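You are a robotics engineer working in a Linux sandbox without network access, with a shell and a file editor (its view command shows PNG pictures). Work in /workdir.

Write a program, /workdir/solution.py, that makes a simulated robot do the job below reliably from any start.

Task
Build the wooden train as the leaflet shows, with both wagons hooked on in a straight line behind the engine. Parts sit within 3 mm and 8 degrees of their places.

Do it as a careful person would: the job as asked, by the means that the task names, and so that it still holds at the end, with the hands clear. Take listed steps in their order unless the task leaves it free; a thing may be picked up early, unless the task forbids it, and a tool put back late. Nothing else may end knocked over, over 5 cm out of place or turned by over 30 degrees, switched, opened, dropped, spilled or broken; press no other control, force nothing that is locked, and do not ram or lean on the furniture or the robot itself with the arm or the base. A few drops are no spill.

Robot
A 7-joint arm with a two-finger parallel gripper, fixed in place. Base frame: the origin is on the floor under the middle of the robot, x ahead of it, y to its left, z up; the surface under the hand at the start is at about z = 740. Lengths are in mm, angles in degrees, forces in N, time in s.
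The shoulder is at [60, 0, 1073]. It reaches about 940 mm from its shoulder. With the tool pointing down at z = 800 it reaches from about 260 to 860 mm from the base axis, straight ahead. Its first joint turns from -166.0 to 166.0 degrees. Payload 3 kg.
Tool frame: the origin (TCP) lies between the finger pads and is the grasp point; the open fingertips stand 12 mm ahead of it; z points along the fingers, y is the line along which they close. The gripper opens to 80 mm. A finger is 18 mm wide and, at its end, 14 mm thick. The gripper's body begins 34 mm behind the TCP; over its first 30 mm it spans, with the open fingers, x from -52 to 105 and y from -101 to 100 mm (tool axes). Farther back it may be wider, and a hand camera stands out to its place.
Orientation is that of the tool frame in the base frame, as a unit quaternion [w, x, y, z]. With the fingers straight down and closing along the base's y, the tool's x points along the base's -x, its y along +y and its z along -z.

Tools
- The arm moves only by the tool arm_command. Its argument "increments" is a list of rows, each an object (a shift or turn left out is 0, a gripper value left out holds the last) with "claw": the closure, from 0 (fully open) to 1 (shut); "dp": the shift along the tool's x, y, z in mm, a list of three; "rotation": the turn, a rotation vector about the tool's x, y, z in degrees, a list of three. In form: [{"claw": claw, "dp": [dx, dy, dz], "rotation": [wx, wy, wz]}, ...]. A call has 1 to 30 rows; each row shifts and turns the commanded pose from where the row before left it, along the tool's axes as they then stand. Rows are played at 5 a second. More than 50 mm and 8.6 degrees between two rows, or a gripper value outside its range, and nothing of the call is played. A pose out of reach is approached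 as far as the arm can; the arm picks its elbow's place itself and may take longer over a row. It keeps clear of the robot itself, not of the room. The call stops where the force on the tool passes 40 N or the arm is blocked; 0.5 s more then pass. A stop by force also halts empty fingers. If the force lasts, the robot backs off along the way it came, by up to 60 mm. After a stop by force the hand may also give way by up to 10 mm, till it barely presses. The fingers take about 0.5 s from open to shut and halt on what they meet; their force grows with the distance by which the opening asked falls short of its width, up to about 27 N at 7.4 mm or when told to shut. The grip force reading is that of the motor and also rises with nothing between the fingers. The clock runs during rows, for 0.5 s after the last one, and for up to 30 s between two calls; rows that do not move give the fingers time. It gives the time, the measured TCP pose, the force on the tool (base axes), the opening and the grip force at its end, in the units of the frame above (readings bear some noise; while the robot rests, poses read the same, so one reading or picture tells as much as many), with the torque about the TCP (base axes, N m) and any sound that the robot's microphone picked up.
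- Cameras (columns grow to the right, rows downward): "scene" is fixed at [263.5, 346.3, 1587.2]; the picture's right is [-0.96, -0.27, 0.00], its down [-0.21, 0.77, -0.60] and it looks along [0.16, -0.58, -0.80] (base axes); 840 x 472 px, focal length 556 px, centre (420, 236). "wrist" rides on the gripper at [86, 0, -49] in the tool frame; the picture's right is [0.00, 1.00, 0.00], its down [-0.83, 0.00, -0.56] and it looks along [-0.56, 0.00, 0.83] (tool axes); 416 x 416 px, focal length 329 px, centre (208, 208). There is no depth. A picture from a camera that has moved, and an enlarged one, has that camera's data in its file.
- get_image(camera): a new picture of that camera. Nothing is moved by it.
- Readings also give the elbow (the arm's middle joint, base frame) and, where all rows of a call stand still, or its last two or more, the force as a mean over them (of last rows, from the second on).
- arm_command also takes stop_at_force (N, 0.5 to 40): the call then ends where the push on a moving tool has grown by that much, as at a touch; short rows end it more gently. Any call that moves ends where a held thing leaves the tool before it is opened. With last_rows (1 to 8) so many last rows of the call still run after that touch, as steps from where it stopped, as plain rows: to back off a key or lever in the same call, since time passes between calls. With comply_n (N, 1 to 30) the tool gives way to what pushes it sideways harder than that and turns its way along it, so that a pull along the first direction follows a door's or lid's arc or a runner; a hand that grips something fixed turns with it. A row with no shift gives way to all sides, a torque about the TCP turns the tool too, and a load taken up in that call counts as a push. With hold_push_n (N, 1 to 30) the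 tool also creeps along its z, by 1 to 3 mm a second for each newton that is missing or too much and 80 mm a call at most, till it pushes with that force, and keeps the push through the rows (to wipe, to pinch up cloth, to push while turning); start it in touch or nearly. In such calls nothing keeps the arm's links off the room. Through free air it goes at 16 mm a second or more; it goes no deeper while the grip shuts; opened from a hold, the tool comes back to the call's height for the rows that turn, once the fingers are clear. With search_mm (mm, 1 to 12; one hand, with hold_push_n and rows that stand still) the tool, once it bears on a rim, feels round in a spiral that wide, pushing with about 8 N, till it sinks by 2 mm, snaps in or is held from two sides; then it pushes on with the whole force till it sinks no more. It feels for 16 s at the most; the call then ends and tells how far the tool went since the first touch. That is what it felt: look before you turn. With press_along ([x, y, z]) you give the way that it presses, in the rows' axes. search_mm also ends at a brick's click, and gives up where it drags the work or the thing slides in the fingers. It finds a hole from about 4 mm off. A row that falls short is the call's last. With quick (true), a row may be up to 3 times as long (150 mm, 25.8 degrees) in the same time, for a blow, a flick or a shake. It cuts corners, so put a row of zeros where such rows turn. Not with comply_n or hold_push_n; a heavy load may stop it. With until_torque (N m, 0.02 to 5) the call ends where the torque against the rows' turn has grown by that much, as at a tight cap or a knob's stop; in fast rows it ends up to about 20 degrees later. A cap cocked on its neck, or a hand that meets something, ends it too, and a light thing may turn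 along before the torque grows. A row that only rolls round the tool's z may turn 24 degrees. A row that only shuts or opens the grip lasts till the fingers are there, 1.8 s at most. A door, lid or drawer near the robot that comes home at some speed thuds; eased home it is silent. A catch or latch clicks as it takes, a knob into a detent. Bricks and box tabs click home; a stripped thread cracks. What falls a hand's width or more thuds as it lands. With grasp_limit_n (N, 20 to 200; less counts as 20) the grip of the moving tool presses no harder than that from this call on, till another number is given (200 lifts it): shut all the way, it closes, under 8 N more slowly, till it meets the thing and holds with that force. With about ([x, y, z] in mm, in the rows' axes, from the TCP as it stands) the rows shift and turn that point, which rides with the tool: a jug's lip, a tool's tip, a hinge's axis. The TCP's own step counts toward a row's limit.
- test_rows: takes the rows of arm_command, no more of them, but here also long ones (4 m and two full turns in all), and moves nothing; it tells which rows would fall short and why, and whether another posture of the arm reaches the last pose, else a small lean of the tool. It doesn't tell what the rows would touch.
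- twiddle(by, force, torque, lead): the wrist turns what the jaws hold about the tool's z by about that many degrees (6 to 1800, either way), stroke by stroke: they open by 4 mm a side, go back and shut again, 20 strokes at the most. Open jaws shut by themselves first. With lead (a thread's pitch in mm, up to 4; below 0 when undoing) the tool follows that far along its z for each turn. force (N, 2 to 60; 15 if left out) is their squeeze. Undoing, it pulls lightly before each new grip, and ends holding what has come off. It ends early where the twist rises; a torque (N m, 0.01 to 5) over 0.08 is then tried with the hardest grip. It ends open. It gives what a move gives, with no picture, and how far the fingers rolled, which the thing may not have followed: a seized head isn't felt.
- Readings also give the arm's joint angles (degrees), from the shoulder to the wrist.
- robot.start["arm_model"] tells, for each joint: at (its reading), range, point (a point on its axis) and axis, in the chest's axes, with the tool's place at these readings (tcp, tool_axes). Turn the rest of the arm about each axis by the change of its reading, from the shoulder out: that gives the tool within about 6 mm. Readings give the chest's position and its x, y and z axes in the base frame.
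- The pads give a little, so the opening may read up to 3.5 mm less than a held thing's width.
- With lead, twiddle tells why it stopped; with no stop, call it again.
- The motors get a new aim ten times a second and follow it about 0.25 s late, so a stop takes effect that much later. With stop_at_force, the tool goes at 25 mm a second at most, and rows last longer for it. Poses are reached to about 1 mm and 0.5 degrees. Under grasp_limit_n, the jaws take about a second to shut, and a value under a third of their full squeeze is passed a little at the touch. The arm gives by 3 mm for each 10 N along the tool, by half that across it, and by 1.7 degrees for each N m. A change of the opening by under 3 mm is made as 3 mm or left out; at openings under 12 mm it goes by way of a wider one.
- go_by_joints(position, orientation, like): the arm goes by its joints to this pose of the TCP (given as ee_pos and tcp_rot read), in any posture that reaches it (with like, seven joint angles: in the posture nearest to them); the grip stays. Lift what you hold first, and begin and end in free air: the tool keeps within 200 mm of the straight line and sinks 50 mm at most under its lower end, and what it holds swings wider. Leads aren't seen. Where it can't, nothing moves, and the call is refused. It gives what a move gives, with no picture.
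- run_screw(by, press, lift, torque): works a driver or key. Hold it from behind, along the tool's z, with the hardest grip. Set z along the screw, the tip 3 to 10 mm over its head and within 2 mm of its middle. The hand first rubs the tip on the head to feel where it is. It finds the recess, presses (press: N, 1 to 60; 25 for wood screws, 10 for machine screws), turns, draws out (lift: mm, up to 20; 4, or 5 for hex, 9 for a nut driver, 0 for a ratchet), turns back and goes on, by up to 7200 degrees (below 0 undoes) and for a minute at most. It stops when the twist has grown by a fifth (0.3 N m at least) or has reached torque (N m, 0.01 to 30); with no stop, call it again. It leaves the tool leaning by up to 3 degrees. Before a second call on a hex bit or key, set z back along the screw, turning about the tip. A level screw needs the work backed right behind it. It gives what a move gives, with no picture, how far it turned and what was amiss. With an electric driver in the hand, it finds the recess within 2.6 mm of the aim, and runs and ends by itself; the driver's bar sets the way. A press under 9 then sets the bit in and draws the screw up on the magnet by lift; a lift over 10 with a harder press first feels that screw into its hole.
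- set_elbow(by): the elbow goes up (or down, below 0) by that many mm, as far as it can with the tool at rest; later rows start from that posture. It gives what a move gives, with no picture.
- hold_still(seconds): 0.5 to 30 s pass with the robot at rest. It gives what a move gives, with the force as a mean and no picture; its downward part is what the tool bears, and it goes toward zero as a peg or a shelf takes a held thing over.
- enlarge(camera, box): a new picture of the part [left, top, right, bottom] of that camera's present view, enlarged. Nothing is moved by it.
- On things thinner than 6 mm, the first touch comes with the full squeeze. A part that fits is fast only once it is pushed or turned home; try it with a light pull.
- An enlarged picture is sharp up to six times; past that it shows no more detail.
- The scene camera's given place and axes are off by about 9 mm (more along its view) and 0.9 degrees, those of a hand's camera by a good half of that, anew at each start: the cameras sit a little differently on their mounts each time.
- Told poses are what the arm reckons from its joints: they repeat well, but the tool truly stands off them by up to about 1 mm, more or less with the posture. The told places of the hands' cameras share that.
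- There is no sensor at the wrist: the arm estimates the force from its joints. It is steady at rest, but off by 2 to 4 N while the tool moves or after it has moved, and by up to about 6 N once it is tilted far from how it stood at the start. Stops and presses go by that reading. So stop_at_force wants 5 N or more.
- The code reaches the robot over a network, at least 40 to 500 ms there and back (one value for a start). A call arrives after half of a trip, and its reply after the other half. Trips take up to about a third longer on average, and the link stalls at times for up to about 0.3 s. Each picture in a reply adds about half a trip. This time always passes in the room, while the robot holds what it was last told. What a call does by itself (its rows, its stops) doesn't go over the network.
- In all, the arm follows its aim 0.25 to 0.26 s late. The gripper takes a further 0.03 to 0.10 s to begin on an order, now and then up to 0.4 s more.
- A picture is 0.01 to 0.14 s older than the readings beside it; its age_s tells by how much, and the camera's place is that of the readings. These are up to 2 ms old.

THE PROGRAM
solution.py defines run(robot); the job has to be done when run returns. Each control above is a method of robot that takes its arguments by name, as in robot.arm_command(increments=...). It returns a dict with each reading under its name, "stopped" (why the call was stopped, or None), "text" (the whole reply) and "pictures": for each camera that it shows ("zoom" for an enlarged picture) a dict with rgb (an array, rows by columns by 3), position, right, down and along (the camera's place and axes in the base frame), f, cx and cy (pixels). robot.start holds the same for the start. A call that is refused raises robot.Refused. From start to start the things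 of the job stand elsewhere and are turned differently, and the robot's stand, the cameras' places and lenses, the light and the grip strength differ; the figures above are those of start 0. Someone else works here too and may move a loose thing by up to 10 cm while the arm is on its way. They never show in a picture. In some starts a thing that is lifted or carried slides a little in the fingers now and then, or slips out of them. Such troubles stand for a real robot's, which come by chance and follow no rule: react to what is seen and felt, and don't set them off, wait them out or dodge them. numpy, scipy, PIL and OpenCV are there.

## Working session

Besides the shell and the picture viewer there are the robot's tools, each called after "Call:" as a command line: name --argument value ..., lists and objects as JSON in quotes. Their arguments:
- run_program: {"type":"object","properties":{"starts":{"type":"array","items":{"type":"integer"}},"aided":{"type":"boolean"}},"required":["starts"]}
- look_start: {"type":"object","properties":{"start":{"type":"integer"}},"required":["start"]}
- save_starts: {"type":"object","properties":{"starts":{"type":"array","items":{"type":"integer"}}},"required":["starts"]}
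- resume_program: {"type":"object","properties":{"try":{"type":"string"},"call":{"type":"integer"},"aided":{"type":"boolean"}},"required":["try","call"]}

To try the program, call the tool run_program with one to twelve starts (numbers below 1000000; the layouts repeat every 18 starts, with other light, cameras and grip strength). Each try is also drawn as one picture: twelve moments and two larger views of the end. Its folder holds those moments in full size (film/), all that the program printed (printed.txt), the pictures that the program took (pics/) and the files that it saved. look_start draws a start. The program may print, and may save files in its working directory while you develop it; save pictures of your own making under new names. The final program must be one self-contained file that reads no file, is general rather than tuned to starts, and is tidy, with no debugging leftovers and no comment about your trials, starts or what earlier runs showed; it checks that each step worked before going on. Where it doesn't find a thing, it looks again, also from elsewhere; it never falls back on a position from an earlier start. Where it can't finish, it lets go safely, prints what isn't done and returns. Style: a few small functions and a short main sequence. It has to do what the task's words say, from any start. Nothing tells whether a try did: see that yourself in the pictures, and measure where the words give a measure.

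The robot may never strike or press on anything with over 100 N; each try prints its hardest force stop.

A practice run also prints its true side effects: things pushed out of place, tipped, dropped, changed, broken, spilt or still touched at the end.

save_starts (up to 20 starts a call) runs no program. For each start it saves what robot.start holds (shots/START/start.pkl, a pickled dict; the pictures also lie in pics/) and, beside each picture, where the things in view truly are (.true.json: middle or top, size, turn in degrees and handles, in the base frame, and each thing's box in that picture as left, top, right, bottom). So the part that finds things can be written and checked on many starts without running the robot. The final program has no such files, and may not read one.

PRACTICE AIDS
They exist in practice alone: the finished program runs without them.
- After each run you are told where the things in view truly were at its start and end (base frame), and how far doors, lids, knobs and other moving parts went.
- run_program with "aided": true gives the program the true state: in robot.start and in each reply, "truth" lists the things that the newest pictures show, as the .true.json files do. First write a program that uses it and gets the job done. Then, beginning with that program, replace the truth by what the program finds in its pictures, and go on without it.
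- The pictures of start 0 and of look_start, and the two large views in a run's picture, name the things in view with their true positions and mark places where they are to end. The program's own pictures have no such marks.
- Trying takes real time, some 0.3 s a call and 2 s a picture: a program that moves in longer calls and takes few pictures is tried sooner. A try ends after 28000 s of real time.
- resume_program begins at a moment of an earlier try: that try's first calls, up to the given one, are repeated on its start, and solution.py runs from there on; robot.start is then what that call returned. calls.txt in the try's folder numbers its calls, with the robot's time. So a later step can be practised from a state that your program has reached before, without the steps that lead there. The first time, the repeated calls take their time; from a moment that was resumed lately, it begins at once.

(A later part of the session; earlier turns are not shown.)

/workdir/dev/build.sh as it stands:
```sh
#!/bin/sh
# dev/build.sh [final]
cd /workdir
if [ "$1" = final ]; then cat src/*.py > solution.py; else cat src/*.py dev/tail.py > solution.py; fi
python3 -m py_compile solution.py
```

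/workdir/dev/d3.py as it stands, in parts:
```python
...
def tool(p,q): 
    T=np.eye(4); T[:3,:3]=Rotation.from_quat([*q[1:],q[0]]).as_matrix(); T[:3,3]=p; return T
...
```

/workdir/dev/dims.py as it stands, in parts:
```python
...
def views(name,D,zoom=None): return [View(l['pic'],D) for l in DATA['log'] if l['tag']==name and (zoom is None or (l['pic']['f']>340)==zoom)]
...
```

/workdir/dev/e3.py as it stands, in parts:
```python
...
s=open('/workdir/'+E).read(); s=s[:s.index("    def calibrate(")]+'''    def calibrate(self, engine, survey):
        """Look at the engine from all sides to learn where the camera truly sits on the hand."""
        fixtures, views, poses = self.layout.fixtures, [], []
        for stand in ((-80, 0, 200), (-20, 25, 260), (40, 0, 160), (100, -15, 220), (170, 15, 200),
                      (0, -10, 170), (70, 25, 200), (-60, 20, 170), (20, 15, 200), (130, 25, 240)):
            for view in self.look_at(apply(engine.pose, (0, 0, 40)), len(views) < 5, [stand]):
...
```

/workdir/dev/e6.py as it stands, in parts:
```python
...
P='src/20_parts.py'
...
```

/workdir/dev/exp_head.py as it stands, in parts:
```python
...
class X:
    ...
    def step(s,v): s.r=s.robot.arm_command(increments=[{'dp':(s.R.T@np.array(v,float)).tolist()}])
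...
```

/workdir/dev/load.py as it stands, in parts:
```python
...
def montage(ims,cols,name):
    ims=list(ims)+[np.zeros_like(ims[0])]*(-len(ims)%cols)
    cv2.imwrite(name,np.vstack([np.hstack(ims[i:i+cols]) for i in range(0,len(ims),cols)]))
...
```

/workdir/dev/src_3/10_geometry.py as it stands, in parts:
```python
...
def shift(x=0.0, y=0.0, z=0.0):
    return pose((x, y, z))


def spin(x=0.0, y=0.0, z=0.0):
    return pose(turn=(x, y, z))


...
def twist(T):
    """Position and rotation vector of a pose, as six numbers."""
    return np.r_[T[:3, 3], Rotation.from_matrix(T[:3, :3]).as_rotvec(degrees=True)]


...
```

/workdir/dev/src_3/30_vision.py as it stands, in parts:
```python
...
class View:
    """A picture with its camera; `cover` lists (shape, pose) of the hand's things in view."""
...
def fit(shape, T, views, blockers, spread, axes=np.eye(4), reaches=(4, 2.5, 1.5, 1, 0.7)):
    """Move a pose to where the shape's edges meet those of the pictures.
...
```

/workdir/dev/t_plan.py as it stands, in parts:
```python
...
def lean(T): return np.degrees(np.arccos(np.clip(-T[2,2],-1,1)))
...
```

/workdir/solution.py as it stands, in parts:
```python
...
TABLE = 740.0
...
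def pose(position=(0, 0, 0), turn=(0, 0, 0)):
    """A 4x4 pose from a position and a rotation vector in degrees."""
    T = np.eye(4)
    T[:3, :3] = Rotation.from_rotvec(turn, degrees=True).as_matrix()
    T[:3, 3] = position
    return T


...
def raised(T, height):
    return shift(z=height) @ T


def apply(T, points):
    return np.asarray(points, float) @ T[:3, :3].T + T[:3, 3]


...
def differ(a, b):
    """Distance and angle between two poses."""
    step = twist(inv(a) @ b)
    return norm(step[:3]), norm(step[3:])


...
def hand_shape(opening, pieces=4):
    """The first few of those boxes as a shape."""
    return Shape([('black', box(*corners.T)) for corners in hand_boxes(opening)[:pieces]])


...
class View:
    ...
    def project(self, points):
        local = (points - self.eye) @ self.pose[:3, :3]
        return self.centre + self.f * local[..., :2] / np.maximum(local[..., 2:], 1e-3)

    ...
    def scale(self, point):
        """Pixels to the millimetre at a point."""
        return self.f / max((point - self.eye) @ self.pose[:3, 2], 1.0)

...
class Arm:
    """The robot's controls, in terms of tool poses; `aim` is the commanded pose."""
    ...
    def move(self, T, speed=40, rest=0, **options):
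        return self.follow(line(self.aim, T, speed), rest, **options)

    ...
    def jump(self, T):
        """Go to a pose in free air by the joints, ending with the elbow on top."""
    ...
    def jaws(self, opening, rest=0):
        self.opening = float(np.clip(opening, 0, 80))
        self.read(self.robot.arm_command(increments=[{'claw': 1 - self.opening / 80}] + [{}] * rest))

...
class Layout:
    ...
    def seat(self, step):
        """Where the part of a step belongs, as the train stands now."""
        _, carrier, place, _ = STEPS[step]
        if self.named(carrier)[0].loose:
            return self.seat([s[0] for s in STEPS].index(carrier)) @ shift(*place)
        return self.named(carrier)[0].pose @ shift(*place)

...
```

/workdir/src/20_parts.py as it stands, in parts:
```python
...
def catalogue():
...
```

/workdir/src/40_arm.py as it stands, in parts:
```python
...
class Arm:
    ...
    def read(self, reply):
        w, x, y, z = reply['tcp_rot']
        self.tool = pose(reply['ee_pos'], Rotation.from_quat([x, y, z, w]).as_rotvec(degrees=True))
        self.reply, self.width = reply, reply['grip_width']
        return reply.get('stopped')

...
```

Call:
resume_program --try "059_start59" --call 149 --aided true

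```text
start 59: the program ran to its end; ended at 333 s after 42 calls; force stops 0; side effects: none; picture: runs/061_start59/film.png
truly, at the start (base frame, mm): toy engine middle [506.0, -8.0, 787.0], turned -84.0 degrees; red boiler block middle [363.0, 131.0, 760.0], turned 16.0 degrees; black chimney middle [384.0, 255.0, 762.0], turned -74.0 degrees; yellow steam dome middle [642.0, -18.0, 757.0], turned 1.0 degrees; yellow cab block middle [324.0, -83.0, 762.0], turned 178.0 degrees; black cab roof middle [499.0, 319.0, 748.0], turned 103.0 degrees; goods wagon middle [624.0, -454.0, 788.0], turned -89.0 degrees; orange long block middle [628.0, -214.0, 751.0], turned 166.0 degrees; white round block middle [560.0, -123.0, 751.0], turned -90.0 degrees; teal long block middle [340.0, -160.0, 751.0], turned -13.0 degrees; yellow round block middle [619.0, 43.0, 751.0], turned -123.0 degrees; green plank middle [355.0, 15.0, 746.0], turned -155.0 degrees; milk wagon middle [334.0, -455.0, 767.0], turned -64.0 degrees; toy milk churn middle [369.0, -310.0, 763.0], turned -27.0 degrees; toy milk churn middle [247.0, -86.0, 763.0], turned 173.0 degrees; toy milk churn middle [522.0, -258.0, 763.0], turned -103.0 degrees
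truly, at the end (base frame, mm): toy engine middle [506.0, -10.0, 787.0], turned -84.0 degrees; red boiler block middle [503.0, 24.0, 790.0], turned -83.0 degrees; black chimney middle [499.0, 40.0, 818.0], turned -112.0 degrees; yellow steam dome middle [504.0, 7.0, 813.0], turned 126.0 degrees; yellow cab block middle [509.0, -32.0, 792.0], turned 96.0 degrees; black cab roof middle [509.0, -33.0, 821.0], turned 96.0 degrees; goods wagon middle [624.0, -454.0, 788.0], turned -89.0 degrees; orange long block middle [628.0, -214.0, 751.0], turned 166.0 degrees; white round block middle [560.0, -123.0, 751.0], turned -90.0 degrees; teal long block middle [340.0, -160.0, 751.0], turned -13.0 degrees; yellow round block middle [619.0, 43.0, 751.0], turned -123.0 degrees; green plank middle [355.0, 15.0, 746.0], turned -155.0 degrees; milk wagon middle [334.0, -455.0, 767.0], turned -64.0 degrees; toy milk churn middle [369.0, -310.0, 763.0], turned -27.0 degrees; toy milk churn middle [247.0, -86.0, 763.0], turned 173.0 degrees; toy milk churn middle [522.0, -258.0, 763.0], turned -103.0 degrees
[ 10. 446. 907. -93.  -1. -15.] 30.0 893.0
[ 12. 448. 894. -96.  -3. -32.] 30.0 863.0
[ 10. 446. 907. -93.  -1. -15.] 30.0 893.0
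[ 12. 448. 894. -96.  -3. -32.] 30.0 863.0
[ 10. 446. 907. -93.  -1. -15.] 30.0 893.0
[ 12. 448. 894. -96.  -3. -32.] 30.0 863.0
[[{'name': 'black chimney', 'centre': [499.0, 40.0, 818.0], 'size': [24.0, 24.0, 45.0], 'yaw': -112.0, 'tilt': 8, 'foot_top_z': [794.0, 843.0]}], [{'name': 'black chimney', 'centre': [499.0, 40.0, 818.0], 'size': [24.0, 24.0, 45.0], 'yaw': -112.0, 'tilt': 8, 'foot_top_z': [794.0, 843.0]}], [{'name': 'black chimney', 'centre': [503.0, 41.0, 818.0], 'size': [24.0, 24.0, 45.0], 'yaw': -112.0, 'tilt': 8, 'foot_top_z': [794.0, 843.0]}], [{'name': 'black chimney', 'centre': [503.0, 41.0, 818.0], 'size': [24.0, 24.0, 45.0], 'yaw': -112.0, 'tilt': 8, 'foot_top_z': [794.0, 843.0]}], [{'name': 'black chimney', 'centre': [499.0, 40.0, 818.0], 'size': [24.0, 24.0, 45.0], 'yaw': -112.0, 'tilt': 8, 'foot_top_z': [794.0, 843.0]}], [{'name': 'black chimney', 'centre': [499.0, 40.0, 818.0], 'size': [24.0, 24.0, 45.0], 'yaw': -112.0, 'tilt': 8, 'foot_top_z': [794.0, 843.0]}]]
```

```bash
cd /workdir && dev/build.sh && cat > dev/t_lean.py <<'E'
exec(open('/workdir/dev/load.py').read())
out,E,D=pickle.load(open('runs/061_start59/lean.pkl','rb')); K=catalogue(); ims=[]
for pic,z,tr in out:
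    v=View(z,D); B=[]
    bl=[(K['engine'].shape,E),(K['boiler'].shape,E@shift(-19.5,0,30))]
    n,x='chimney',-36.5
    best=max((fit(K[n].shape,E@shift(x,y,63)@spin(x=l)@shift(z=-7),[v],bl+B,(1,1,0.5,10,0.5,0.1),E,(2,1.5,1,0.7,0.5,0.3,0.3,0.3)) for l in (7,-7) for y in (-1,0,1)),key=lambda r:r[1])
    print(n,twist(inv(E@shift(x,0,56))@best[0]).round(2),round(best[1],2))
    ims.append(cv2.resize(z['rgb'][...,::-1],(560,560),interpolation=cv2.INTER_CUBIC))
montage(ims[::2]+ims[1::2],3,'dev/a.png')
E
python3 dev/t_lean.py
```

```text
chimney [-0.56  0.75 -0.23  8.04 -0.81  0.05] 0.76
chimney [-1.27  0.64  0.01  7.92 -1.85  0.11] 0.68
chimney [-0.3  -1.22 -0.13 -8.03 -0.68 -0.03] 0.7
chimney [-0.35 -1.67 -0.85 -7.94 -0.82 -0.04] 0.72
chimney [-0.45  1.09 -0.13  8.07 -0.69  0.04] 0.73
chimney [-0.41  0.68 -0.67  8.06 -0.5   0.03] 0.7
```

View /workdir/dev/a.png

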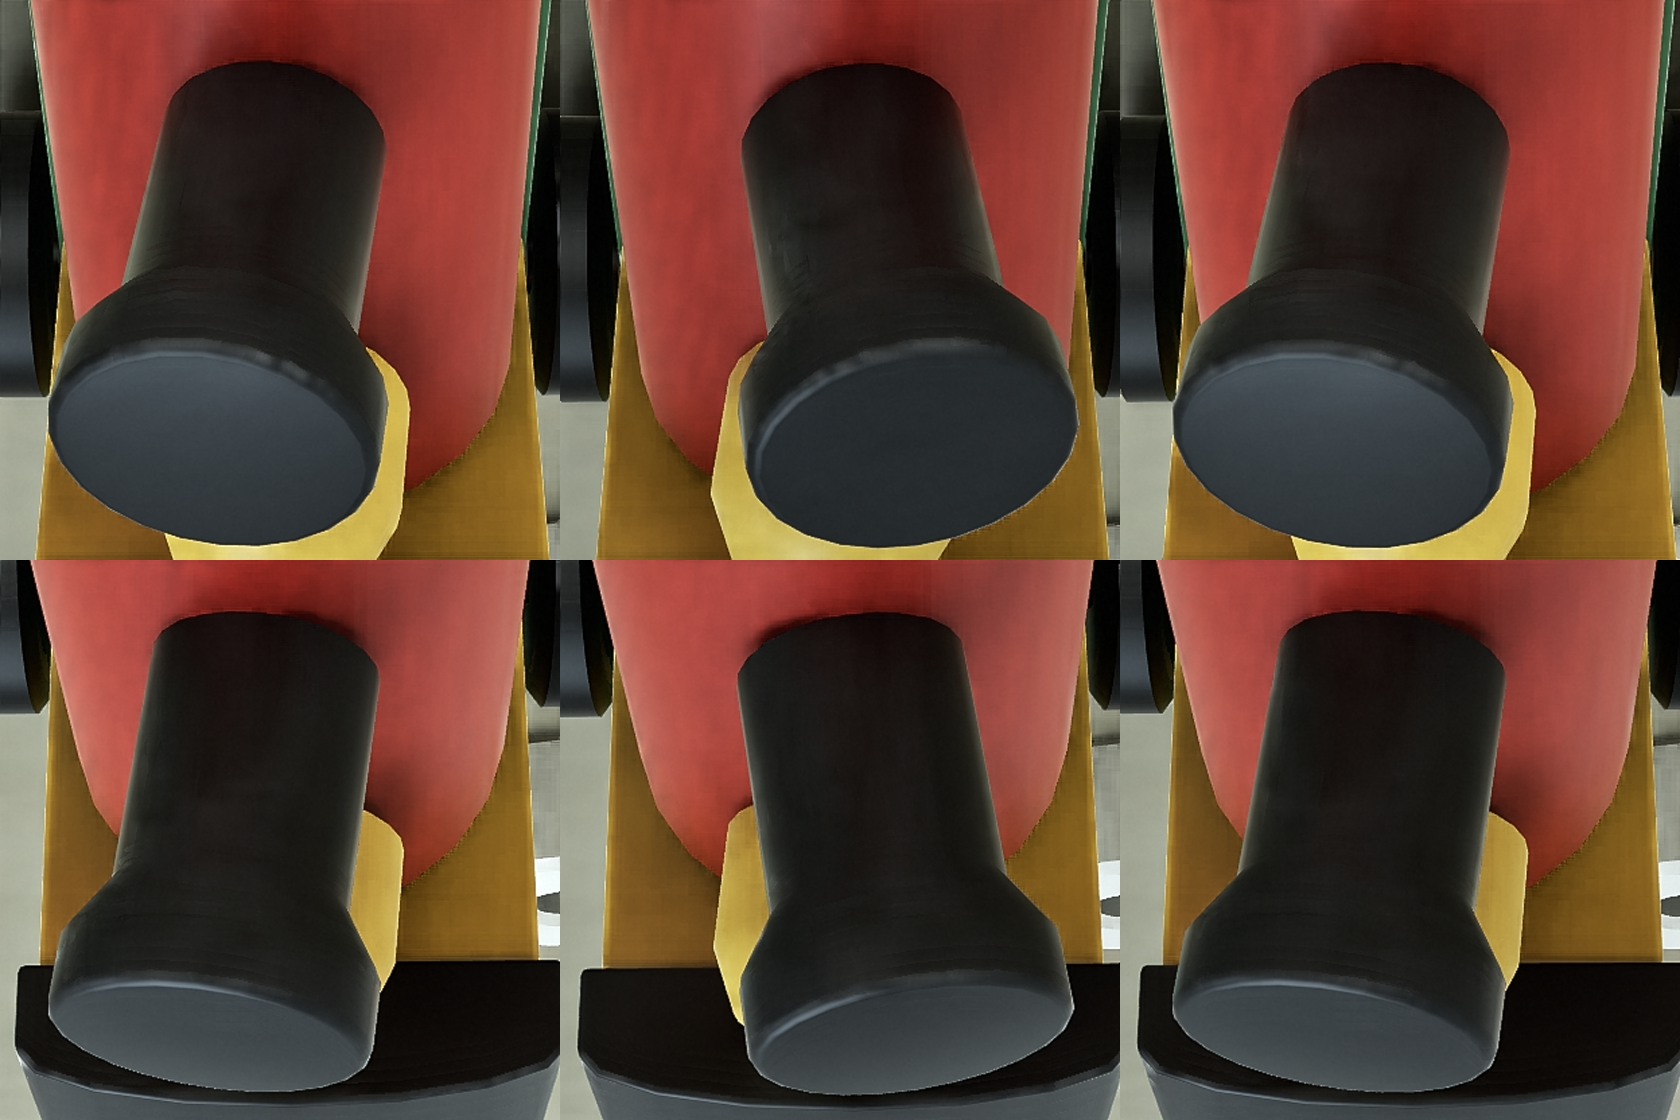

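```bash
cd /workdir
cat > dev/o3.py <<'E'
import pickle,sys,re,itertools
for r in sys.argv[1:]:
    S=pickle.load(open(f'/workdir/runs/{r}/views.pkl','rb'))
    T={int(m[1]):int(m[2]) for m in re.finditer(r'^\[(\d+) t(\d+)\]',open(f'/workdir/runs/{r}/log.txt').read(),re.M)}
    for name,short,z in (('black chimney','chimney',818),('yellow steam dome','dome',813)):
        seq=[]
        for e in S:
            t=next((t for t in e['truth'] or [] if t['name']==name),None)
            if not t: continue
            seq.append(('h' if e['held']==short else t['tilt'] if abs(t['centre'][2]-z)<2 else '-',T.get(e['call'],0)))
        out=[]
        for k,g in itertools.groupby(seq,key=lambda x:x[0]):
            g=[x[1] for x in g if x[1]] or [0]
            out.append(k if k in('h','-') else f'{k}({g[-1]-g[0]}s)')
        print(r,short,' '.join(out))
E
python3 dev/o3.py $(ls runs | grep -E "^05[4-8]") 2>&1 | cut -c1-330
```

```text
054_start1 chimney - h 8(311s) - 8(648s)
054_start1 dome - h 8(0s) h - h - h - h - h - h 8(0s) h 8(0s) h 8(648s)
054_start16 chimney - h -
054_start16 dome - h 8(0s) h 7(0s) h 8(44s) - 11(0s) 8(469s)
054_start17 chimney - h 8(178s) -
054_start17 dome - h 8(0s) h 8(0s) h - h - h 6(0s) h 8(0s) h 8(0s) h 8(0s) h 8(0s) h 8(0s) h 8(0s) h -
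054_start9 chimney -
054_start9 dome - h 5(0s) h 7(0s) h 6(0s) h 3(0s) h 3(0s) h 8(0s) h 7(0s) h - h - h 6(0s) h 7(0s) h 6(0s) h 8(0s) h 8(0s) -
055_start1 chimney -
055_start1 dome - h 8(0s) h - h - h - h 8(0s) h 8(0s) h - h -
055_start16 chimney -
055_start16 dome - h 8(0s) h 8(0s) h 7(0s) h 8(0s) h 8(0s) h - h -
055_start8 chimney -
055_start8 dome - h 8(0s) h -
055_start9 chimney -
055_start9 dome - h 8(0s) h -
056_start1 chimney - h 5(0s) h 8(0s) h 8(0s) h 5(0s) h 8(0s) h 8(0s) h 8(0s) h 4(0s) h 8(0s) h - h -
056_start1 dome -
056_start16 chimney -
056_start16 dome - h - h - h - h - h - h - h - h - h - h -
056_start8 chimney - h 8(0s) h 8(0s) h - h 8(0s) h 8(0s) h 8(0s) h 8(0s) h 2(0s) h 8(0s) h 8(0s) h -
056_start8 dome -
056_start9 chimney -
056_start9 dome - h - h - h - h - h - h - h -
057_start1 chimney - h 8(0s) h 8(810s)
057_start1 dome - h - h - h 7(40s) 8(26s) -
057_start16 chimney -
057_start16 dome - h 8(0s) h 8(0s) h 8(0s) h 8(0s) h 8(0s) h 8(0s) h - h - h - h - h - h - h 5(19s) h 5(0s) h 5(0s) h 5(0s) h - h 8(0s) h 5(0s) h - h 8(0s) h 8(0s) h 7(0s) h 7(0s) h 8(0s) h 8(0s) h 8(0s) h 8(0s) h 8(0s) h 8(0s) h 8(0s) h 8(0s) h 8(0s) h 8(0s) h 8(0s) h 8(0s) h 8(0s) h 8(0s) h 6(0s) h 6(0s) h 5(0s) h 5(0s) h 8(0s
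057_start8 chimney - h 8(0s) h 8(0s) h 8(0s) h 8(0s) h 8(188s) h 8(0s) h 8(231s) h 8(0s) h 3(145s) 5(22s) h 3(0s) h 8(0s) h 8(0s) h 8(0s) h 8(0s) h 8(0s) h 8(284s)
057_start8 dome - h 8(136s) - h - h 8(62s) - h - h - h 8(64s) - h - h 8(181s) -
057_start9 chimney -
057_start9 dome - h 8(0s) h 8(0s) h 8(0s) h 7(0s) h 8(0s) h 8(0s) h 8(0s) h 8(0s) h 8(0s) h - h - h - h 6(0s) h - h
058_start1 chimney - h 8(203s) - h 8(265s) - h - h - h 8(65s)
058_start1 dome - h - h 8(0s) h 8(0s) h 8(0s) h - h - h - h 6(0s) h 4(0s) h - h 8(0s) h - h -
058_start16 chimney - h - h - h - h - h - h - h - h 8(37s) - 8(14s) - h - h - h - h - h - h - h - h - h - h - h - h - h - h - h - h - h - h - h - h - h - h - h - h - h - h - h - h - h - h - h - h - h - h - h - h -
058_start16 dome - h 8(68s) h 4(1154s)
058_start8 chimney - h 8(57s) - h - h - h - h - h - h - h - h - h - h - h - h - h - h - h - h - h - h - h - h - h - h - h - h - h - h - h - h - h - h - h - h - h - h - h - h - h - h - h - h - h - h - h - h - h - h - h - h - h -
058_start8 dome - h 8(0s) h - h 8(1588s)
058_start9 chimney - h 8(263s) - h - h - h - h - h - h - h - h - h - h - h - h - h - h - h - h - h - h - h - h - h - h - h - h - h - h - h - h - h - h - h - h - h - h - h - h - h - h -
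058_start9 dome - h 8(0s) h 4(0s) h 8(0s) h 7(0s) h 6(0s) h - h 8(1386s)
```

```bash
cd /workdir && cat > dev/nudge_head.py <<'E'

import pickle as _pk
class X:
    def __init__(s,robot,run='059_start59',call=149):
        S=_pk.load(open(f'/workdir/runs/{run}/views.pkl','rb')); e=s.e=[x for x in S if x['call']<=call][-1]; s.K=catalogue(); s.robot=robot
        s.arm=Arm(robot); s.arm.jump(raised(s.arm.tool,30)); s.E=next(T for n,T,l in e['things'] if n=='engine'); s.log=open('log.txt','w')
    def say(s,*a): s.log.write(' '.join(str(x) for x in a)+'\n'); s.log.flush()
    def state(s):
        r=s.robot.get_image(camera='wrist'); tr={t['name']:t for t in r['truth']}; out={}
        s.tool=View(r['pictures']['wrist']).told@inv(s.e['mount'])
        for n,k,z in (('black chimney','c',818),('yellow steam dome','d',813),('toy engine','e',787)):
            t=tr.get(n)
            if t:
                p=apply(inv(s.E),t['centre']); out[k]=(t['tilt'] if abs(t['centre'][2]-z)<2 else 'POP',round(float(p[0]),1),round(float(p[1]),1))
        s.popped=any(v[0]=='POP' for v in out.values()) or 'c' not in out
        return out
    def go(s,T):
        s.arm.move(raised(s.arm.aim,max(0,TABLE+150-s.arm.aim[2,3])+0.1),20); s.arm.jump(raised(T,TABLE+150-T[2,3])); s.arm.move(T,15,rest=1)
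    def at(s,x,y,z,yaw): return s.E@pose((x,y,z),(0,0,yaw))@spin(y=180)
E
cat > dev/nudge_tail.py <<'E'
def run(robot):
    x=X(robot); arm=x.arm; arm.jaws(0); x.say('start',x.state())
    for i in range(6):
        # along push from the front with shut fingers (tool y along the boiler)
        tip=(80,92)[i%2]
        x.go(x.at(-36.5-11.9-14-6,0,tip+12,90)); face=11.9
        for depth in (1,2.5,4):
            arm.move(x.at(-36.5-face-14+depth,0,tip+12,90),0.8,rest=1); a=x.state(); arm.move(x.at(-36.5-face-14-4,0,tip+12,90),2,rest=3); b=x.state()
            x.say('along',tip,depth,a,'->',b)
            if x.popped: return
        x.E=x.E@shift(x=b['e'][1]-14.3) if 'e' in b and abs(b['e'][1]-14.3)>1.5 else x.E
        side=(-1,1)[i//2%2]
        x.go(x.at(-36.5,side*30,107,90)); arm.move(x.at(-36.5,side*17.5,107,90),2,rest=1); arm.move(x.at(-36.5,side*30,107,90),5,rest=2); x.say('knock',x.state())
        if x.popped: return
    arm.move(raised(arm.aim,50),20); arm.jaws(40); x.go(x.at(-2.5,0,87,0))
    for i in range(10):
        st=x.state(); side=1 if i%2 else -1
        for depth in (-1,-0.4,0.2,0.8,1.4,2,2.6):
            arm.move(x.at(-2.5,-side*(20-11.1+depth),87,0),1.5,rest=1); a=x.state(); y=apply(inv(x.E),x.tool[:3,3])[1]; arm.move(x.at(-2.5,0,87,0),3,rest=3); b=x.state()
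            x.say('dome side',side,'depth',depth,'real',round(-side*y-8.9,2),a.get('d'),'->',b.get('d'),b.get('c'))
            if x.popped: return
E
cat src/*.py dev/nudge_head.py dev/nudge_tail.py > solution.py
```

```text
(no output)
```

Call:
resume_program --try "059_start59" --call 149 --aided true

```text
start 59: the program ran to its end; ended at 475 s after 151 calls; force stops 0; side effects: none; picture: runs/062_start59/film.png
truly, at the start (base frame, mm): toy engine middle [506.0, -8.0, 787.0], turned -84.0 degrees; red boiler block middle [363.0, 131.0, 760.0], turned 16.0 degrees; black chimney middle [384.0, 255.0, 762.0], turned -74.0 degrees; yellow steam dome middle [642.0, -18.0, 757.0], turned 1.0 degrees; yellow cab block middle [324.0, -83.0, 762.0], turned 178.0 degrees; black cab roof middle [499.0, 319.0, 748.0], turned 103.0 degrees; goods wagon middle [624.0, -454.0, 788.0], turned -89.0 degrees; orange long block middle [628.0, -214.0, 751.0], turned 166.0 degrees; white round block middle [560.0, -123.0, 751.0], turned -90.0 degrees; teal long block middle [340.0, -160.0, 751.0], turned -13.0 degrees; yellow round block middle [619.0, 43.0, 751.0], turned -123.0 degrees; green plank middle [355.0, 15.0, 746.0], turned -155.0 degrees; milk wagon middle [334.0, -455.0, 767.0], turned -64.0 degrees; toy milk churn middle [369.0, -310.0, 763.0], turned -27.0 degrees; toy milk churn middle [247.0, -86.0, 763.0], turned 173.0 degrees; toy milk churn middle [522.0, -258.0, 763.0], turned -103.0 degrees
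truly, at the end (base frame, mm): toy engine middle [508.0, -27.0, 787.0], turned -84.0 degrees; red boiler block middle [504.0, 6.0, 790.0], turned -83.0 degrees; black chimney middle [469.0, 318.0, 750.0], turned 153.0 degrees; yellow cab block middle [511.0, -49.0, 792.0], turned 96.0 degrees; black cab roof middle [511.0, -49.0, 821.0], turned 95.0 degrees; goods wagon middle [624.0, -454.0, 788.0], turned -89.0 degrees; orange long block middle [628.0, -214.0, 751.0], turned 166.0 degrees; white round block middle [560.0, -123.0, 751.0], turned -90.0 degrees; teal long block middle [340.0, -160.0, 751.0], turned -13.0 degrees; yellow round block middle [620.0, 43.0, 751.0], turned -126.0 degrees; green plank middle [355.0, 15.0, 746.0], turned -155.0 degrees; milk wagon middle [334.0, -455.0, 767.0], turned -64.0 degrees; toy milk churn middle [369.0, -310.0, 763.0], turned -27.0 degrees; toy milk churn middle [247.0, -86.0, 763.0], turned 173.0 degrees; toy milk churn middle [522.0, -258.0, 763.0], turned -103.0 degrees; orange tail lamp middle [410.0, -250.0, 757.0], turned -48.0 degrees
```

```bash
cd /workdir && sed "s/'//g; s/, /,/g" runs/062_start59/log.txt
```

```text
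start {c: (8,-36.4,-2.2),d: (6,-3.0,-0.8),e: (0,14.3,-0.6)}
along 80 1 {c: (8,-33.4,-2.5),d: (6,-1.0,-1.0),e: (0,17.4,0.0)} -> {c: (8,-33.4,-2.5),d: (6,-1.0,-1.0),e: (0,17.4,0.0)}
along 80 2.5 {c: (8,-31.4,-2.7),d: (6,1.0,-1.2),e: (0,19.4,-0.2)} -> {c: (8,-31.4,-2.7),d: (6,1.0,-1.2),e: (0,19.4,-0.2)}
along 80 4 {c: (8,-30.4,-2.8),d: (7,2.0,-1.3),e: (0,20.4,-0.3)} -> {c: (8,-30.4,-2.8),d: (7,2.0,-1.3),e: (0,20.4,-0.3)}
knock {c: (8,-36.1,1.2),d: (7,-4.1,-1.3),e: (0,14.3,-0.3)}
along 92 1 {c: (8,-36.1,1.2),d: (8,-3.1,-1.4),e: (0,14.3,-0.3)} -> {c: (8,-36.1,1.2),d: (8,-3.1,-1.4),e: (0,14.3,-0.3)}
along 92 2.5 {c: (8,-33.0,1.8),d: (8,-0.2,-1.7),e: (0,17.2,-0.6)} -> {c: (8,-33.0,1.8),d: (8,-0.2,-1.7),e: (0,17.2,-0.6)}
along 92 4 {c: (8,-33.0,1.8),d: (8,-0.2,-1.7),e: (0,17.2,-0.6)} -> {c: (8,-33.0,1.8),d: (8,-0.2,-1.7),e: (0,17.2,-0.6)}
knock {c: (8,-35.9,1.8),d: (8,-3.1,-1.7),e: (0,14.3,-0.6)}
along 80 1 {c: (8,-30.9,1.3),d: (8,1.0,-1.2),e: (0,18.4,-0.0)} -> {c: (8,-30.9,1.3),d: (8,1.0,-1.2),e: (0,18.4,-0.0)}
along 80 2.5 {c: (8,-30.9,1.3),d: (8,1.0,-1.2),e: (0,18.4,-0.0)} -> {c: (8,-30.9,1.3),d: (8,1.0,-1.2),e: (0,18.4,-0.0)}
along 80 4 {c: (8,-30.8,2.3),d: (8,2.0,-1.3),e: (0,18.4,-0.0)} -> {c: (8,-30.9,1.3),d: (8,1.0,-1.2),e: (0,18.4,-0.0)}
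knock {c: (8,-35.4,-2.7),d: (8,-3.1,-1.2),e: (0,14.3,-0.0)}
along 92 1 {c: (8,-35.4,-2.7),d: (8,-3.1,-1.2),e: (0,14.3,-0.0)} -> {c: (8,-35.4,-2.7),d: (8,-3.1,-1.2),e: (0,14.3,-0.0)}
along 92 2.5 {c: (8,-33.5,-2.9),d: (8,-1.1,-1.4),e: (0,15.3,-0.2)} -> {c: (8,-33.5,-2.9),d: (8,-1.1,-1.4),e: (0,15.3,-0.2)}
along 92 4 {c: (8,-32.4,-2.0),d: (8,-0.1,-1.5),e: (0,16.3,-0.3)} -> {c: (8,-32.4,-2.0),d: (8,-0.1,-1.5),e: (0,16.3,-0.3)}
knock {c: (8,-34.4,-2.0),d: (8,-2.1,-1.5),e: (0,14.3,-0.3)}
along 80 1 {c: (8,-33.4,-2.1),d: (8,-1.1,-1.6),e: (0,15.3,-0.4)} -> {c: (8,-33.4,-2.1),d: (8,-1.1,-1.6),e: (0,15.3,-0.4)}
along 80 2.5 {c: (8,-32.4,-2.2),d: (8,-0.1,-1.7),e: (0,17.3,-0.6)} -> {c: (8,-32.4,-2.2),d: (8,-0.1,-1.7),e: (0,17.3,-0.6)}
along 80 4 {c: (8,-30.4,-2.5),d: (8,2.0,-1.0),e: (0,18.3,-0.7)} -> {c: (8,-30.4,-2.5),d: (8,2.0,-1.0),e: (0,18.3,-0.7)}
knock {c: (8,-33.9,1.5),d: (8,-2.0,-1.0),e: (0,14.3,-0.7)}
along 92 1 {c: (8,-33.9,1.5),d: (8,-2.0,-1.0),e: (0,14.3,-0.7)} -> {c: (8,-33.9,1.5),d: (8,-2.0,-1.0),e: (0,14.3,-0.7)}
along 92 2.5 {c: (8,-33.9,1.5),d: (8,-2.0,-1.0),e: (0,15.3,-0.8)} -> {c: (8,-33.9,1.5),d: (8,-2.0,-1.0),e: (0,15.3,-0.8)}
along 92 4 {c: (8,-33.0,1.4),d: (8,-1.0,-1.1),e: (0,15.3,-0.8)} -> {c: (8,-33.0,1.4),d: (8,-1.0,-1.1),e: (0,15.3,-0.8)}
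knock {c: (8,-33.0,1.4),d: (8,-1.0,-1.1),e: (0,15.3,-0.8)}
dome side -1 depth -1 real -1.51 (8,-1.0,-1.1) -> (8,-1.0,-1.1) (8,-33.0,1.4)
dome side -1 depth -0.4 real -0.24 (5,-0.9,-0.1) -> (5,-0.9,-0.1) (8,-33.0,1.4)
dome side -1 depth 0.2 real -0.34 (4,-0.9,-0.1) -> (4,-0.9,-0.1) (8,-33.0,1.4)
dome side -1 depth 0.8 real 1.27 (POP,-89.4,71.0) -> (POP,-118.7,51.0) (POP,-334.7,-1.9)
```

```bash
cd /workdir
cat > dev/nudge_tail.py <<'E'
def trial(x,key,px,z,r,reach,yaw=0):
    arm=x.arm; st=x.state(); side=1 if st[key][2]>st.get('e',(0,0,-0.5))[2] else -1
    arm.jaws(50); x.go(x.at(px,-side*4,z,yaw)); x.state(); y0=apply(inv(x.E),x.tool[:3,3])[1]; row=[]
    for face in np.arange(r+reach+1.5,r-4,-0.25):
        w=2*(face-side*y0)
        x.robot.arm_command(increments=[{'claw':1-(w+3.2)/80},{},{'claw':1-w/80},{},{},{'claw':1-(w+8)/80},{}]); b=x.state()
        row.append(f"{face-r:.2f}:{b.get(key,'?')[0]}{'+' if b.get(key,(0,0,0))[2]>-0.5 else '-'}")
        if x.popped or b[key][0]<=(4 if key=='d' else 5) or side*(b[key][2]+0.5)<-1.2: break
    arm.jaws(50); x.say(key,side,' '.join(row),b)
    return side
def spoil(x,key,px,z,r,side):
    arm=x.arm; x.state(); y0=apply(inv(x.E),x.tool[:3,3])[1]
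    for face in np.arange(r+1,r-5,-0.25):
        w=2*(face-side*y0)
        x.robot.arm_command(increments=[{'claw':1-(w+3.2)/80},{},{'claw':1-w/80},{},{},{'claw':1-(w+8)/80},{}]); b=x.state()
        if x.popped or b[key][0]>=8: break
    arm.jaws(50); x.say('   on to',round(face-r,2),b)
def run(robot):
    x=X(robot); arm=x.arm; x.say('start',x.state())
    for i in range(4):
        side=trial(x,'c',-36.5,103,11.9,1.5)
        if x.popped: return
        spoil(x,'c',-36.5,103,11.9,side)
        if x.popped: return
    for i in range(4):
        side=trial(x,'d',-2.5,87,11.1,2.4)
        if x.popped: return
        spoil(x,'d',-2.5,87,11.1,side)
        if x.popped: return
E
cat src/*.py dev/nudge_head.py dev/nudge_tail.py > solution.py
```

```text
(no output)
```

Call:
resume_program --try "059_start59" --call 149 --aided true

```text
start 59: the program ran to its end; ended at 288 s after 21 calls; force stops 0; side effects: none; picture: runs/063_start59/film.png
truly, at the start (base frame, mm): toy engine middle [506.0, -8.0, 787.0], turned -84.0 degrees; red boiler block middle [363.0, 131.0, 760.0], turned 16.0 degrees; black chimney middle [384.0, 255.0, 762.0], turned -74.0 degrees; yellow steam dome middle [642.0, -18.0, 757.0], turned 1.0 degrees; yellow cab block middle [324.0, -83.0, 762.0], turned 178.0 degrees; black cab roof middle [499.0, 319.0, 748.0], turned 103.0 degrees; goods wagon middle [624.0, -454.0, 788.0], turned -89.0 degrees; orange long block middle [628.0, -214.0, 751.0], turned 166.0 degrees; white round block middle [560.0, -123.0, 751.0], turned -90.0 degrees; teal long block middle [340.0, -160.0, 751.0], turned -13.0 degrees; yellow round block middle [619.0, 43.0, 751.0], turned -123.0 degrees; green plank middle [355.0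, 15.0, 746.0], turned -155.0 degrees; milk wagon middle [334.0, -455.0, 767.0], turned -64.0 degrees; toy milk churn middle [369.0, -310.0, 763.0], turned -27.0 degrees; toy milk churn middle [247.0, -86.0, 763.0], turned 173.0 degrees; toy milk churn middle [522.0, -258.0, 763.0], turned -103.0 degrees
truly, at the end (base frame, mm): toy engine middle [506.0, -10.0, 787.0], turned -84.0 degrees; red boiler block middle [503.0, 23.0, 790.0], turned -83.0 degrees; black chimney middle [512.0, 152.0, 761.0], turned 13.0 degrees; yellow steam dome middle [503.0, 7.0, 813.0], turned 126.0 degrees; yellow cab block middle [509.0, -32.0, 792.0], turned 96.0 degrees; black cab roof middle [509.0, -33.0, 821.0], turned 96.0 degrees; goods wagon middle [624.0, -454.0, 788.0], turned -89.0 degrees; orange long block middle [628.0, -214.0, 751.0], turned 166.0 degrees; white round block middle [560.0, -123.0, 751.0], turned -90.0 degrees; teal long block middle [340.0, -160.0, 751.0], turned -13.0 degrees; yellow round block middle [619.0, 43.0, 751.0], turned -123.0 degrees; green plank middle [355.0, 15.0, 746.0], turned -155.0 degrees; milk wagon middle [334.0, -455.0, 767.0], turned -64.0 degrees; toy milk churn middle [369.0, -310.0, 763.0], turned -27.0 degrees; toy milk churn middle [247.0, -86.0, 763.0], turned 173.0 degrees; toy milk churn middle [522.0, -258.0, 763.0], turned -103.0 degrees
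```

```bash
cd /workdir && sed "s/'//g; s/, /,/g" runs/063_start59/log.txt
```

```text
start {c: (8,-36.4,-2.2),d: (6,-3.0,-0.8),e: (0,14.3,-0.6)}
c -1 3.00:8- 2.75:8- 2.50:8- 2.25:8- 2.00:8- 1.75:POP+ {c: (POP,-146.0,22.9),d: (8,-3.1,-1.8),e: (0,14.3,-0.6)}
```

```bash
cd /workdir
cat > dev/nudge_tail.py <<'E'
def run(robot):
    x=X(robot); arm=x.arm; arm.jaws(40)
    for name,off in (('near',(0,0,0)),('far',(200,0,0))):
      for mode in ('+y','-y','roll'):
        T=shift(*off)@x.at(-2.5,0,150,0 if mode!='roll' else 90); arm.jump(T); x.state(); T0=x.tool; j0=np.array(arm.reply['joint angles']); P=[]
        for i in range(1,25):
            arm.move(T@(spin(z=0.5*i) if mode=='roll' else shift(y=0.25*i*int(mode[0]+'1'))),40,rest=1); x.state()
            P.append(apply(inv(T0)@x.tool,(0,27,0))[0] if mode=='roll' else apply(inv(T0),x.tool[:3,3])[1])
        x.say(name,mode,np.diff([0]+P).round(2).tolist(),(arm.reply['joint angles']-j0).round(1))
E
cat src/*.py dev/nudge_head.py dev/nudge_tail.py > solution.py
```

```text
(no output)
```

Call:
resume_program --try "059_start59" --call 149 --aided true

```text
start 59: the program ran to its end; ended at 450 s after 302 calls; force stops 0; side effects: none; picture: runs/064_start59/film.png
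truly, at the start (base frame, mm): toy engine middle [506.0, -8.0, 787.0], turned -84.0 degrees; red boiler block middle [363.0, 131.0, 760.0], turned 16.0 degrees; black chimney middle [384.0, 255.0, 762.0], turned -74.0 degrees; yellow steam dome middle [642.0, -18.0, 757.0], turned 1.0 degrees; yellow cab block middle [324.0, -83.0, 762.0], turned 178.0 degrees; black cab roof middle [499.0, 319.0, 748.0], turned 103.0 degrees; goods wagon middle [624.0, -454.0, 788.0], turned -89.0 degrees; orange long block middle [628.0, -214.0, 751.0], turned 166.0 degrees; white round block middle [560.0, -123.0, 751.0], turned -90.0 degrees; teal long block middle [340.0, -160.0, 751.0], turned -13.0 degrees; yellow round block middle [619.0, 43.0, 751.0], turned -123.0 degrees; green plank middle [355.0, 15.0, 746.0], turned -155.0 degrees; milk wagon middle [334.0, -455.0, 767.0], turned -64.0 degrees; toy milk churn middle [369.0, -310.0, 763.0], turned -27.0 degrees; toy milk churn middle [247.0, -86.0, 763.0], turned 173.0 degrees; toy milk churn middle [522.0, -258.0, 763.0], turned -103.0 degrees
truly, at the end (base frame, mm): toy engine middle [506.0, -10.0, 787.0], turned -84.0 degrees; red boiler block middle [503.0, 24.0, 790.0], turned -83.0 degrees; black chimney middle [499.0, 40.0, 818.0], turned -112.0 degrees; yellow steam dome middle [504.0, 7.0, 813.0], turned 126.0 degrees; yellow cab block middle [509.0, -32.0, 792.0], turned 96.0 degrees; black cab roof middle [509.0, -33.0, 821.0], turned 96.0 degrees; goods wagon middle [624.0, -454.0, 788.0], turned -89.0 degrees; orange long block middle [628.0, -214.0, 751.0], turned 166.0 degrees; white round block middle [560.0, -123.0, 751.0], turned -90.0 degrees; teal long block middle [340.0, -160.0, 751.0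], turned -13.0 degrees; yellow round block middle [619.0, 43.0, 751.0], turned -123.0 degrees; green plank middle [355.0, 15.0, 746.0], turned -155.0 degrees; milk wagon middle [334.0, -455.0, 767.0], turned -64.0 degrees; toy milk churn middle [369.0, -310.0, 763.0], turned -27.0 degrees; toy milk churn middle [247.0, -86.0, 763.0], turned 173.0 degrees; toy milk churn middle [522.0, -258.0, 763.0], turned -103.0 degrees
```

```bash
cd /workdir && sed "s/'//g; s/, /,/g" runs/064_start59/log.txt
```

```text
near +y [0.04,0.52,-0.08,1.03,0.0,-0.01,-0.0,1.18,0.01,0.0,0.01,-0.01,0.82,-0.01,0.7,0.0,0.74,-0.02,0.0,0.51,0.03,0.76,-0.0,-0.0] [ 0.1  0.9  0.  -1.2 -0.1  0.3  0.1]
near -y [-0.64,-0.01,0.01,-0.0,-0.77,0.0,-0.45,-0.02,-0.0,-0.0,-0.89,0.0,0.0,-0.71,0.1,-0.71,0.01,-0.01,0.01,0.01,-1.09,-0.01,0.0,0.0] [ 0.  -0.7  0.   1.   0.1 -0.2 -0.1]
near roll [0.07,-0.43,-0.16,-0.04,-0.4,-0.25,-0.2,-0.48,-0.07,-0.35,-0.18,-0.13,-0.44,-0.2,-0.26,-0.21,-0.1,-0.39,-0.01,-0.5,-0.09,-0.35,-0.2,-0.36] [ 0.4  0.  -0.3  0.   0.1 -0.2 11.9]
far +y [0.04,0.0,0.0,0.0,1.27,-0.0,-0.01,0.0,0.47,0.66,0.02,-0.0,0.0,0.33,0.0,0.99,0.03,0.86,-0.01,0.0,-0.01,0.0,0.84,0.1] [ 0.   0.8  0.  -1.3  0.1  0.4  0. ]
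far -y [0.08,0.0,0.0,-0.0,-0.57,-0.01,-0.0,0.0,0.0,-1.59,-0.1,-0.0,0.0,-0.76,-0.09,0.0,0.0,-0.53,-0.0,-0.66,0.01,0.0,0.0,-0.0] [ 0.  -0.6  0.   1.1  0.  -0.5 -0.1]
far roll [-0.38,-0.01,-0.38,0.0,-0.51,-0.28,-0.64,-0.16,-0.17,-0.16,-0.53,0.04,-0.42,-0.06,-0.32,0.08,-0.49,-0.28,0.1,-0.69,0.02,-0.28,-0.29,-0.14] [ 1.8  0.1 -2.1 -0.1  1.5  0.  11.1]
```

```bash
cd /workdir
cat > dev/nudge_tail.py <<'E'
DATA=[]
def measure(x,name,px,last=None):
    K=x.K; E=x.E; seat=E@shift(px,0,56); st=x.state(); r=x.robot
    v0=View(r.start['pictures']['wrist'] if 0 else x.pic,x.e['D']); p=apply(seat,K[name].shape.centre+(0,0,5)); u,v=v0.project(p); h=int(27*v0.scale(p))
    u,v=(int(np.clip(a,h,416-h)) for a in (u,v))
    z=r.enlarge(camera='wrist',box=[u-h,v-h,u+h,v+h])['pictures']['zoom']; view=View(z,x.e['D'],[(hand_shape(round(x.arm.width)),x.tool)])
    other=('dome',-2.5) if name=='chimney' else ('chimney',-36.5)
    bl=[(K['roof'].shape,E@shift(37,0,74)),(K['cab'].shape,E@shift(37,0,30)),(K['boiler'].shape,E@shift(-19.5,0,30)),(K[other[0]].shape,E@shift(other[1],0,56))]
    T,s,_=max((fit(K[name].shape,seat@pose((0,0,7),(l,0,0))@shift(z=-7),[view],bl,(1,1,0.3,10,0.3,0.1),E,(2.5,2,1.5,1,0.7,0.5,0.4,0.3)) for l in (7,0,-7)),key=lambda f:f[1])
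    rel=inv(seat)@T; th=-twist(rel)[3]; d=apply(rel,(0,0,14))[1]; y=apply(inv(E),x.tool[:3,3])[1]
    DATA.append((name,z,x.tool,x.arm.width,E,st,T)); return th,d,s,y,st.get(name[0],('?',))[0]
def trial(x,name,px,z,r,stop):
    arm=x.arm; P=x.at(px,0,z,180)@spin(y=12)
    if P[:3,0]@x.E[:3,0]<0: P=x.at(px,0,z,0)@spin(y=12)
    if P[2,0]<0: P=P@spin(y=-24)
    if differ(arm.aim,P)[0]>3: x.go(P)
    th,d0,s,y,tr=measure(x,name,px); side=np.sign(th); x.say(name,f'start {th:.1f} d {d0:.2f} s {s:.2f} truth {tr}')
    touch=side*d0+(z-56-21)*np.sin(np.radians(abs(th)))+r; row=[]; last=99
    for face in np.arange(touch+1.5,r-5,-0.3):
        arm.move(shift(*(x.E[:3,1]*side*(face-25)))@P,3,rest=1); x.state()
        if x.popped: break
        if abs(apply(inv(x.E),x.tool[:3,3])[1]-last)<0.15: continue
        th,d,s,last,tr=measure(x,name,px); row.append(f'{side*last+25-r:.1f}:{side*th:.1f}/{side*(d0-d):.2f}({tr})')
        if stop(side*th,side*(d0-d)): break
    arm.move(P,2,rest=8); th,d,s,y,tr=measure(x,name,px); x.say('  ',' '.join(row),f'=> {side*th:.1f}/{side*(d0-d):.2f} s {s:.2f} truth {tr}','POP' if x.popped else '')
    return tr
def run(robot):
    x=X(robot); arm=x.arm; arm.jaws(50)
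    try:
        for i in range(5):
            if trial(x,'chimney',-36.5,104,11.9,lambda th,d:th<-1.5)!=8 and not x.popped: trial(x,'chimney',-36.5,104,11.9,lambda th,d:th<-5.5)
            if x.popped: return
        for i in range(3):
            trial(x,'dome',-2.5,88,11.1,lambda th,d:d>0.45 or th<-2)
            if x.popped: return
    finally: _pk.dump((DATA,x.e['D']),open('lean.pkl','wb'))
E
sed -i "s/s.tool=View(r\['pictures'\]\['wrist'\])/s.pic=r['pictures']['wrist']; s.tool=View(s.pic)/" dev/nudge_head.py
cat src/*.py dev/nudge_head.py dev/nudge_tail.py > solution.py
```

```text
(no output)
```

Call:
resume_program --try "059_start59" --call 149 --aided true

```text
start 59: the program ran to its end; ended at 420 s after 283 calls; force stops 0; side effects: none; picture: runs/065_start59/film.png
truly, at the start (base frame, mm): toy engine middle [506.0, -8.0, 787.0], turned -84.0 degrees; red boiler block middle [363.0, 131.0, 760.0], turned 16.0 degrees; black chimney middle [384.0, 255.0, 762.0], turned -74.0 degrees; yellow steam dome middle [642.0, -18.0, 757.0], turned 1.0 degrees; yellow cab block middle [324.0, -83.0, 762.0], turned 178.0 degrees; black cab roof middle [499.0, 319.0, 748.0], turned 103.0 degrees; goods wagon middle [624.0, -454.0, 788.0], turned -89.0 degrees; orange long block middle [628.0, -214.0, 751.0], turned 166.0 degrees; white round block middle [560.0, -123.0, 751.0], turned -90.0 degrees; teal long block middle [340.0, -160.0, 751.0], turned -13.0 degrees; yellow round block middle [619.0, 43.0, 751.0], turned -123.0 degrees; green plank middle [355.0, 15.0, 746.0], turned -155.0 degrees; milk wagon middle [334.0, -455.0, 767.0], turned -64.0 degrees; toy milk churn middle [369.0, -310.0, 763.0], turned -27.0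 degrees; toy milk churn middle [247.0, -86.0, 763.0], turned 173.0 degrees; toy milk churn middle [522.0, -258.0, 763.0], turned -103.0 degrees
truly, at the end (base frame, mm): toy engine middle [506.0, -11.0, 787.0], turned -84.0 degrees; red boiler block middle [503.0, 21.0, 790.0], turned -84.0 degrees; black chimney middle [428.0, -252.0, 750.0], turned -159.0 degrees; yellow steam dome middle [430.0, 39.0, 751.0], turned 107.0 degrees; yellow cab block middle [509.0, -33.0, 792.0], turned 96.0 degrees; black cab roof middle [509.0, -34.0, 821.0], turned 96.0 degrees; goods wagon middle [624.0, -454.0, 788.0], turned -89.0 degrees; orange long block middle [628.0, -214.0, 751.0], turned 166.0 degrees; white round block middle [560.0, -123.0, 751.0], turned -90.0 degrees; teal long block middle [340.0, -160.0, 751.0], turned -13.0 degrees; yellow round block middle [619.0, 43.0, 751.0], turned -123.0 degrees; green plank middle [355.0, 15.0, 746.0], turned -155.0 degrees; milk wagon middle [334.0, -455.0, 767.0], turned -64.0 degrees; toy milk churn middle [369.0, -310.0, 763.0], turned -27.0 degrees; toy milk churn middle [247.0, -86.0, 763.0], turned 173.0 degrees; toy milk churn middle [532.0, -287.0, 753.0], turned -160.0 degrees
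```

```bash
cd /workdir && sed "s/'//g; s/, /,/g" runs/065_start59/log.txt
```

```text
chimney start -8.1 d -0.95 s 0.75 truth 8
   6.8:8.0/-0.34(8) 5.9:8.0/-0.15(8) 5.3:8.0/-0.14(8) 4.4:6.7/-0.08(7) 3.8:5.6/-0.07(6) 3.0:4.1/-0.08(4) 1.6:1.0/0.03(1) 1.1:-0.3/-0.05(0) 0.3:-1.2/0.31(1) -0.4:-2.9/0.44(3) => -2.9/0.53 s 0.72 truth 3 
chimney start 2.9 d -0.42 s 0.73 truth 3
   2.1:2.8/-0.20(3) 1.4:2.7/-0.07(3) 0.6:2.5/-0.16(3) -0.3:-8.1/0.53(8) => -8.0/0.79 s 0.75 truth 8 
chimney start -8.1 d -1.20 s 0.73 truth 8
   7.9:8.1/0.00(8) 6.4:8.0/0.11(8) 5.9:7.9/-0.12(8) 5.0:8.0/0.16(8) 4.2:6.4/0.16(6) 3.7:5.3/0.06(5) 3.0:3.8/0.00(4) 1.4:0.7/0.27(1) 0.7:-0.6/0.43(1) 0.1:-1.9/0.64(2) => -1.9/0.57 s 0.77 truth 2 
chimney start 1.9 d -0.63 s 0.76 truth 2
   0.8:1.7/-0.27(2) 0.5:-8.0/0.20(8) => -8.1/0.19 s 0.76 truth 8 
chimney start -8.1 d -0.82 s 0.79 truth 8
   7.3:8.0/-0.18(8) 6.6:8.0/-0.34(8) 5.6:8.0/-0.21(8) 4.2:6.3/-0.25(6) 3.4:4.9/-0.23(5) 3.0:4.1/-0.14(4) 2.1:1.9/-0.19(2) 1.0:0.4/0.16(0) 0.4:-1.7/0.10(2) => -1.6/0.25 s 0.72 truth 2 
chimney start 1.6 d -0.58 s 0.73 truth 2
   0.8:1.6/-0.07(2) => 1.1/-1.37 s 0.09 truth POP POP
```

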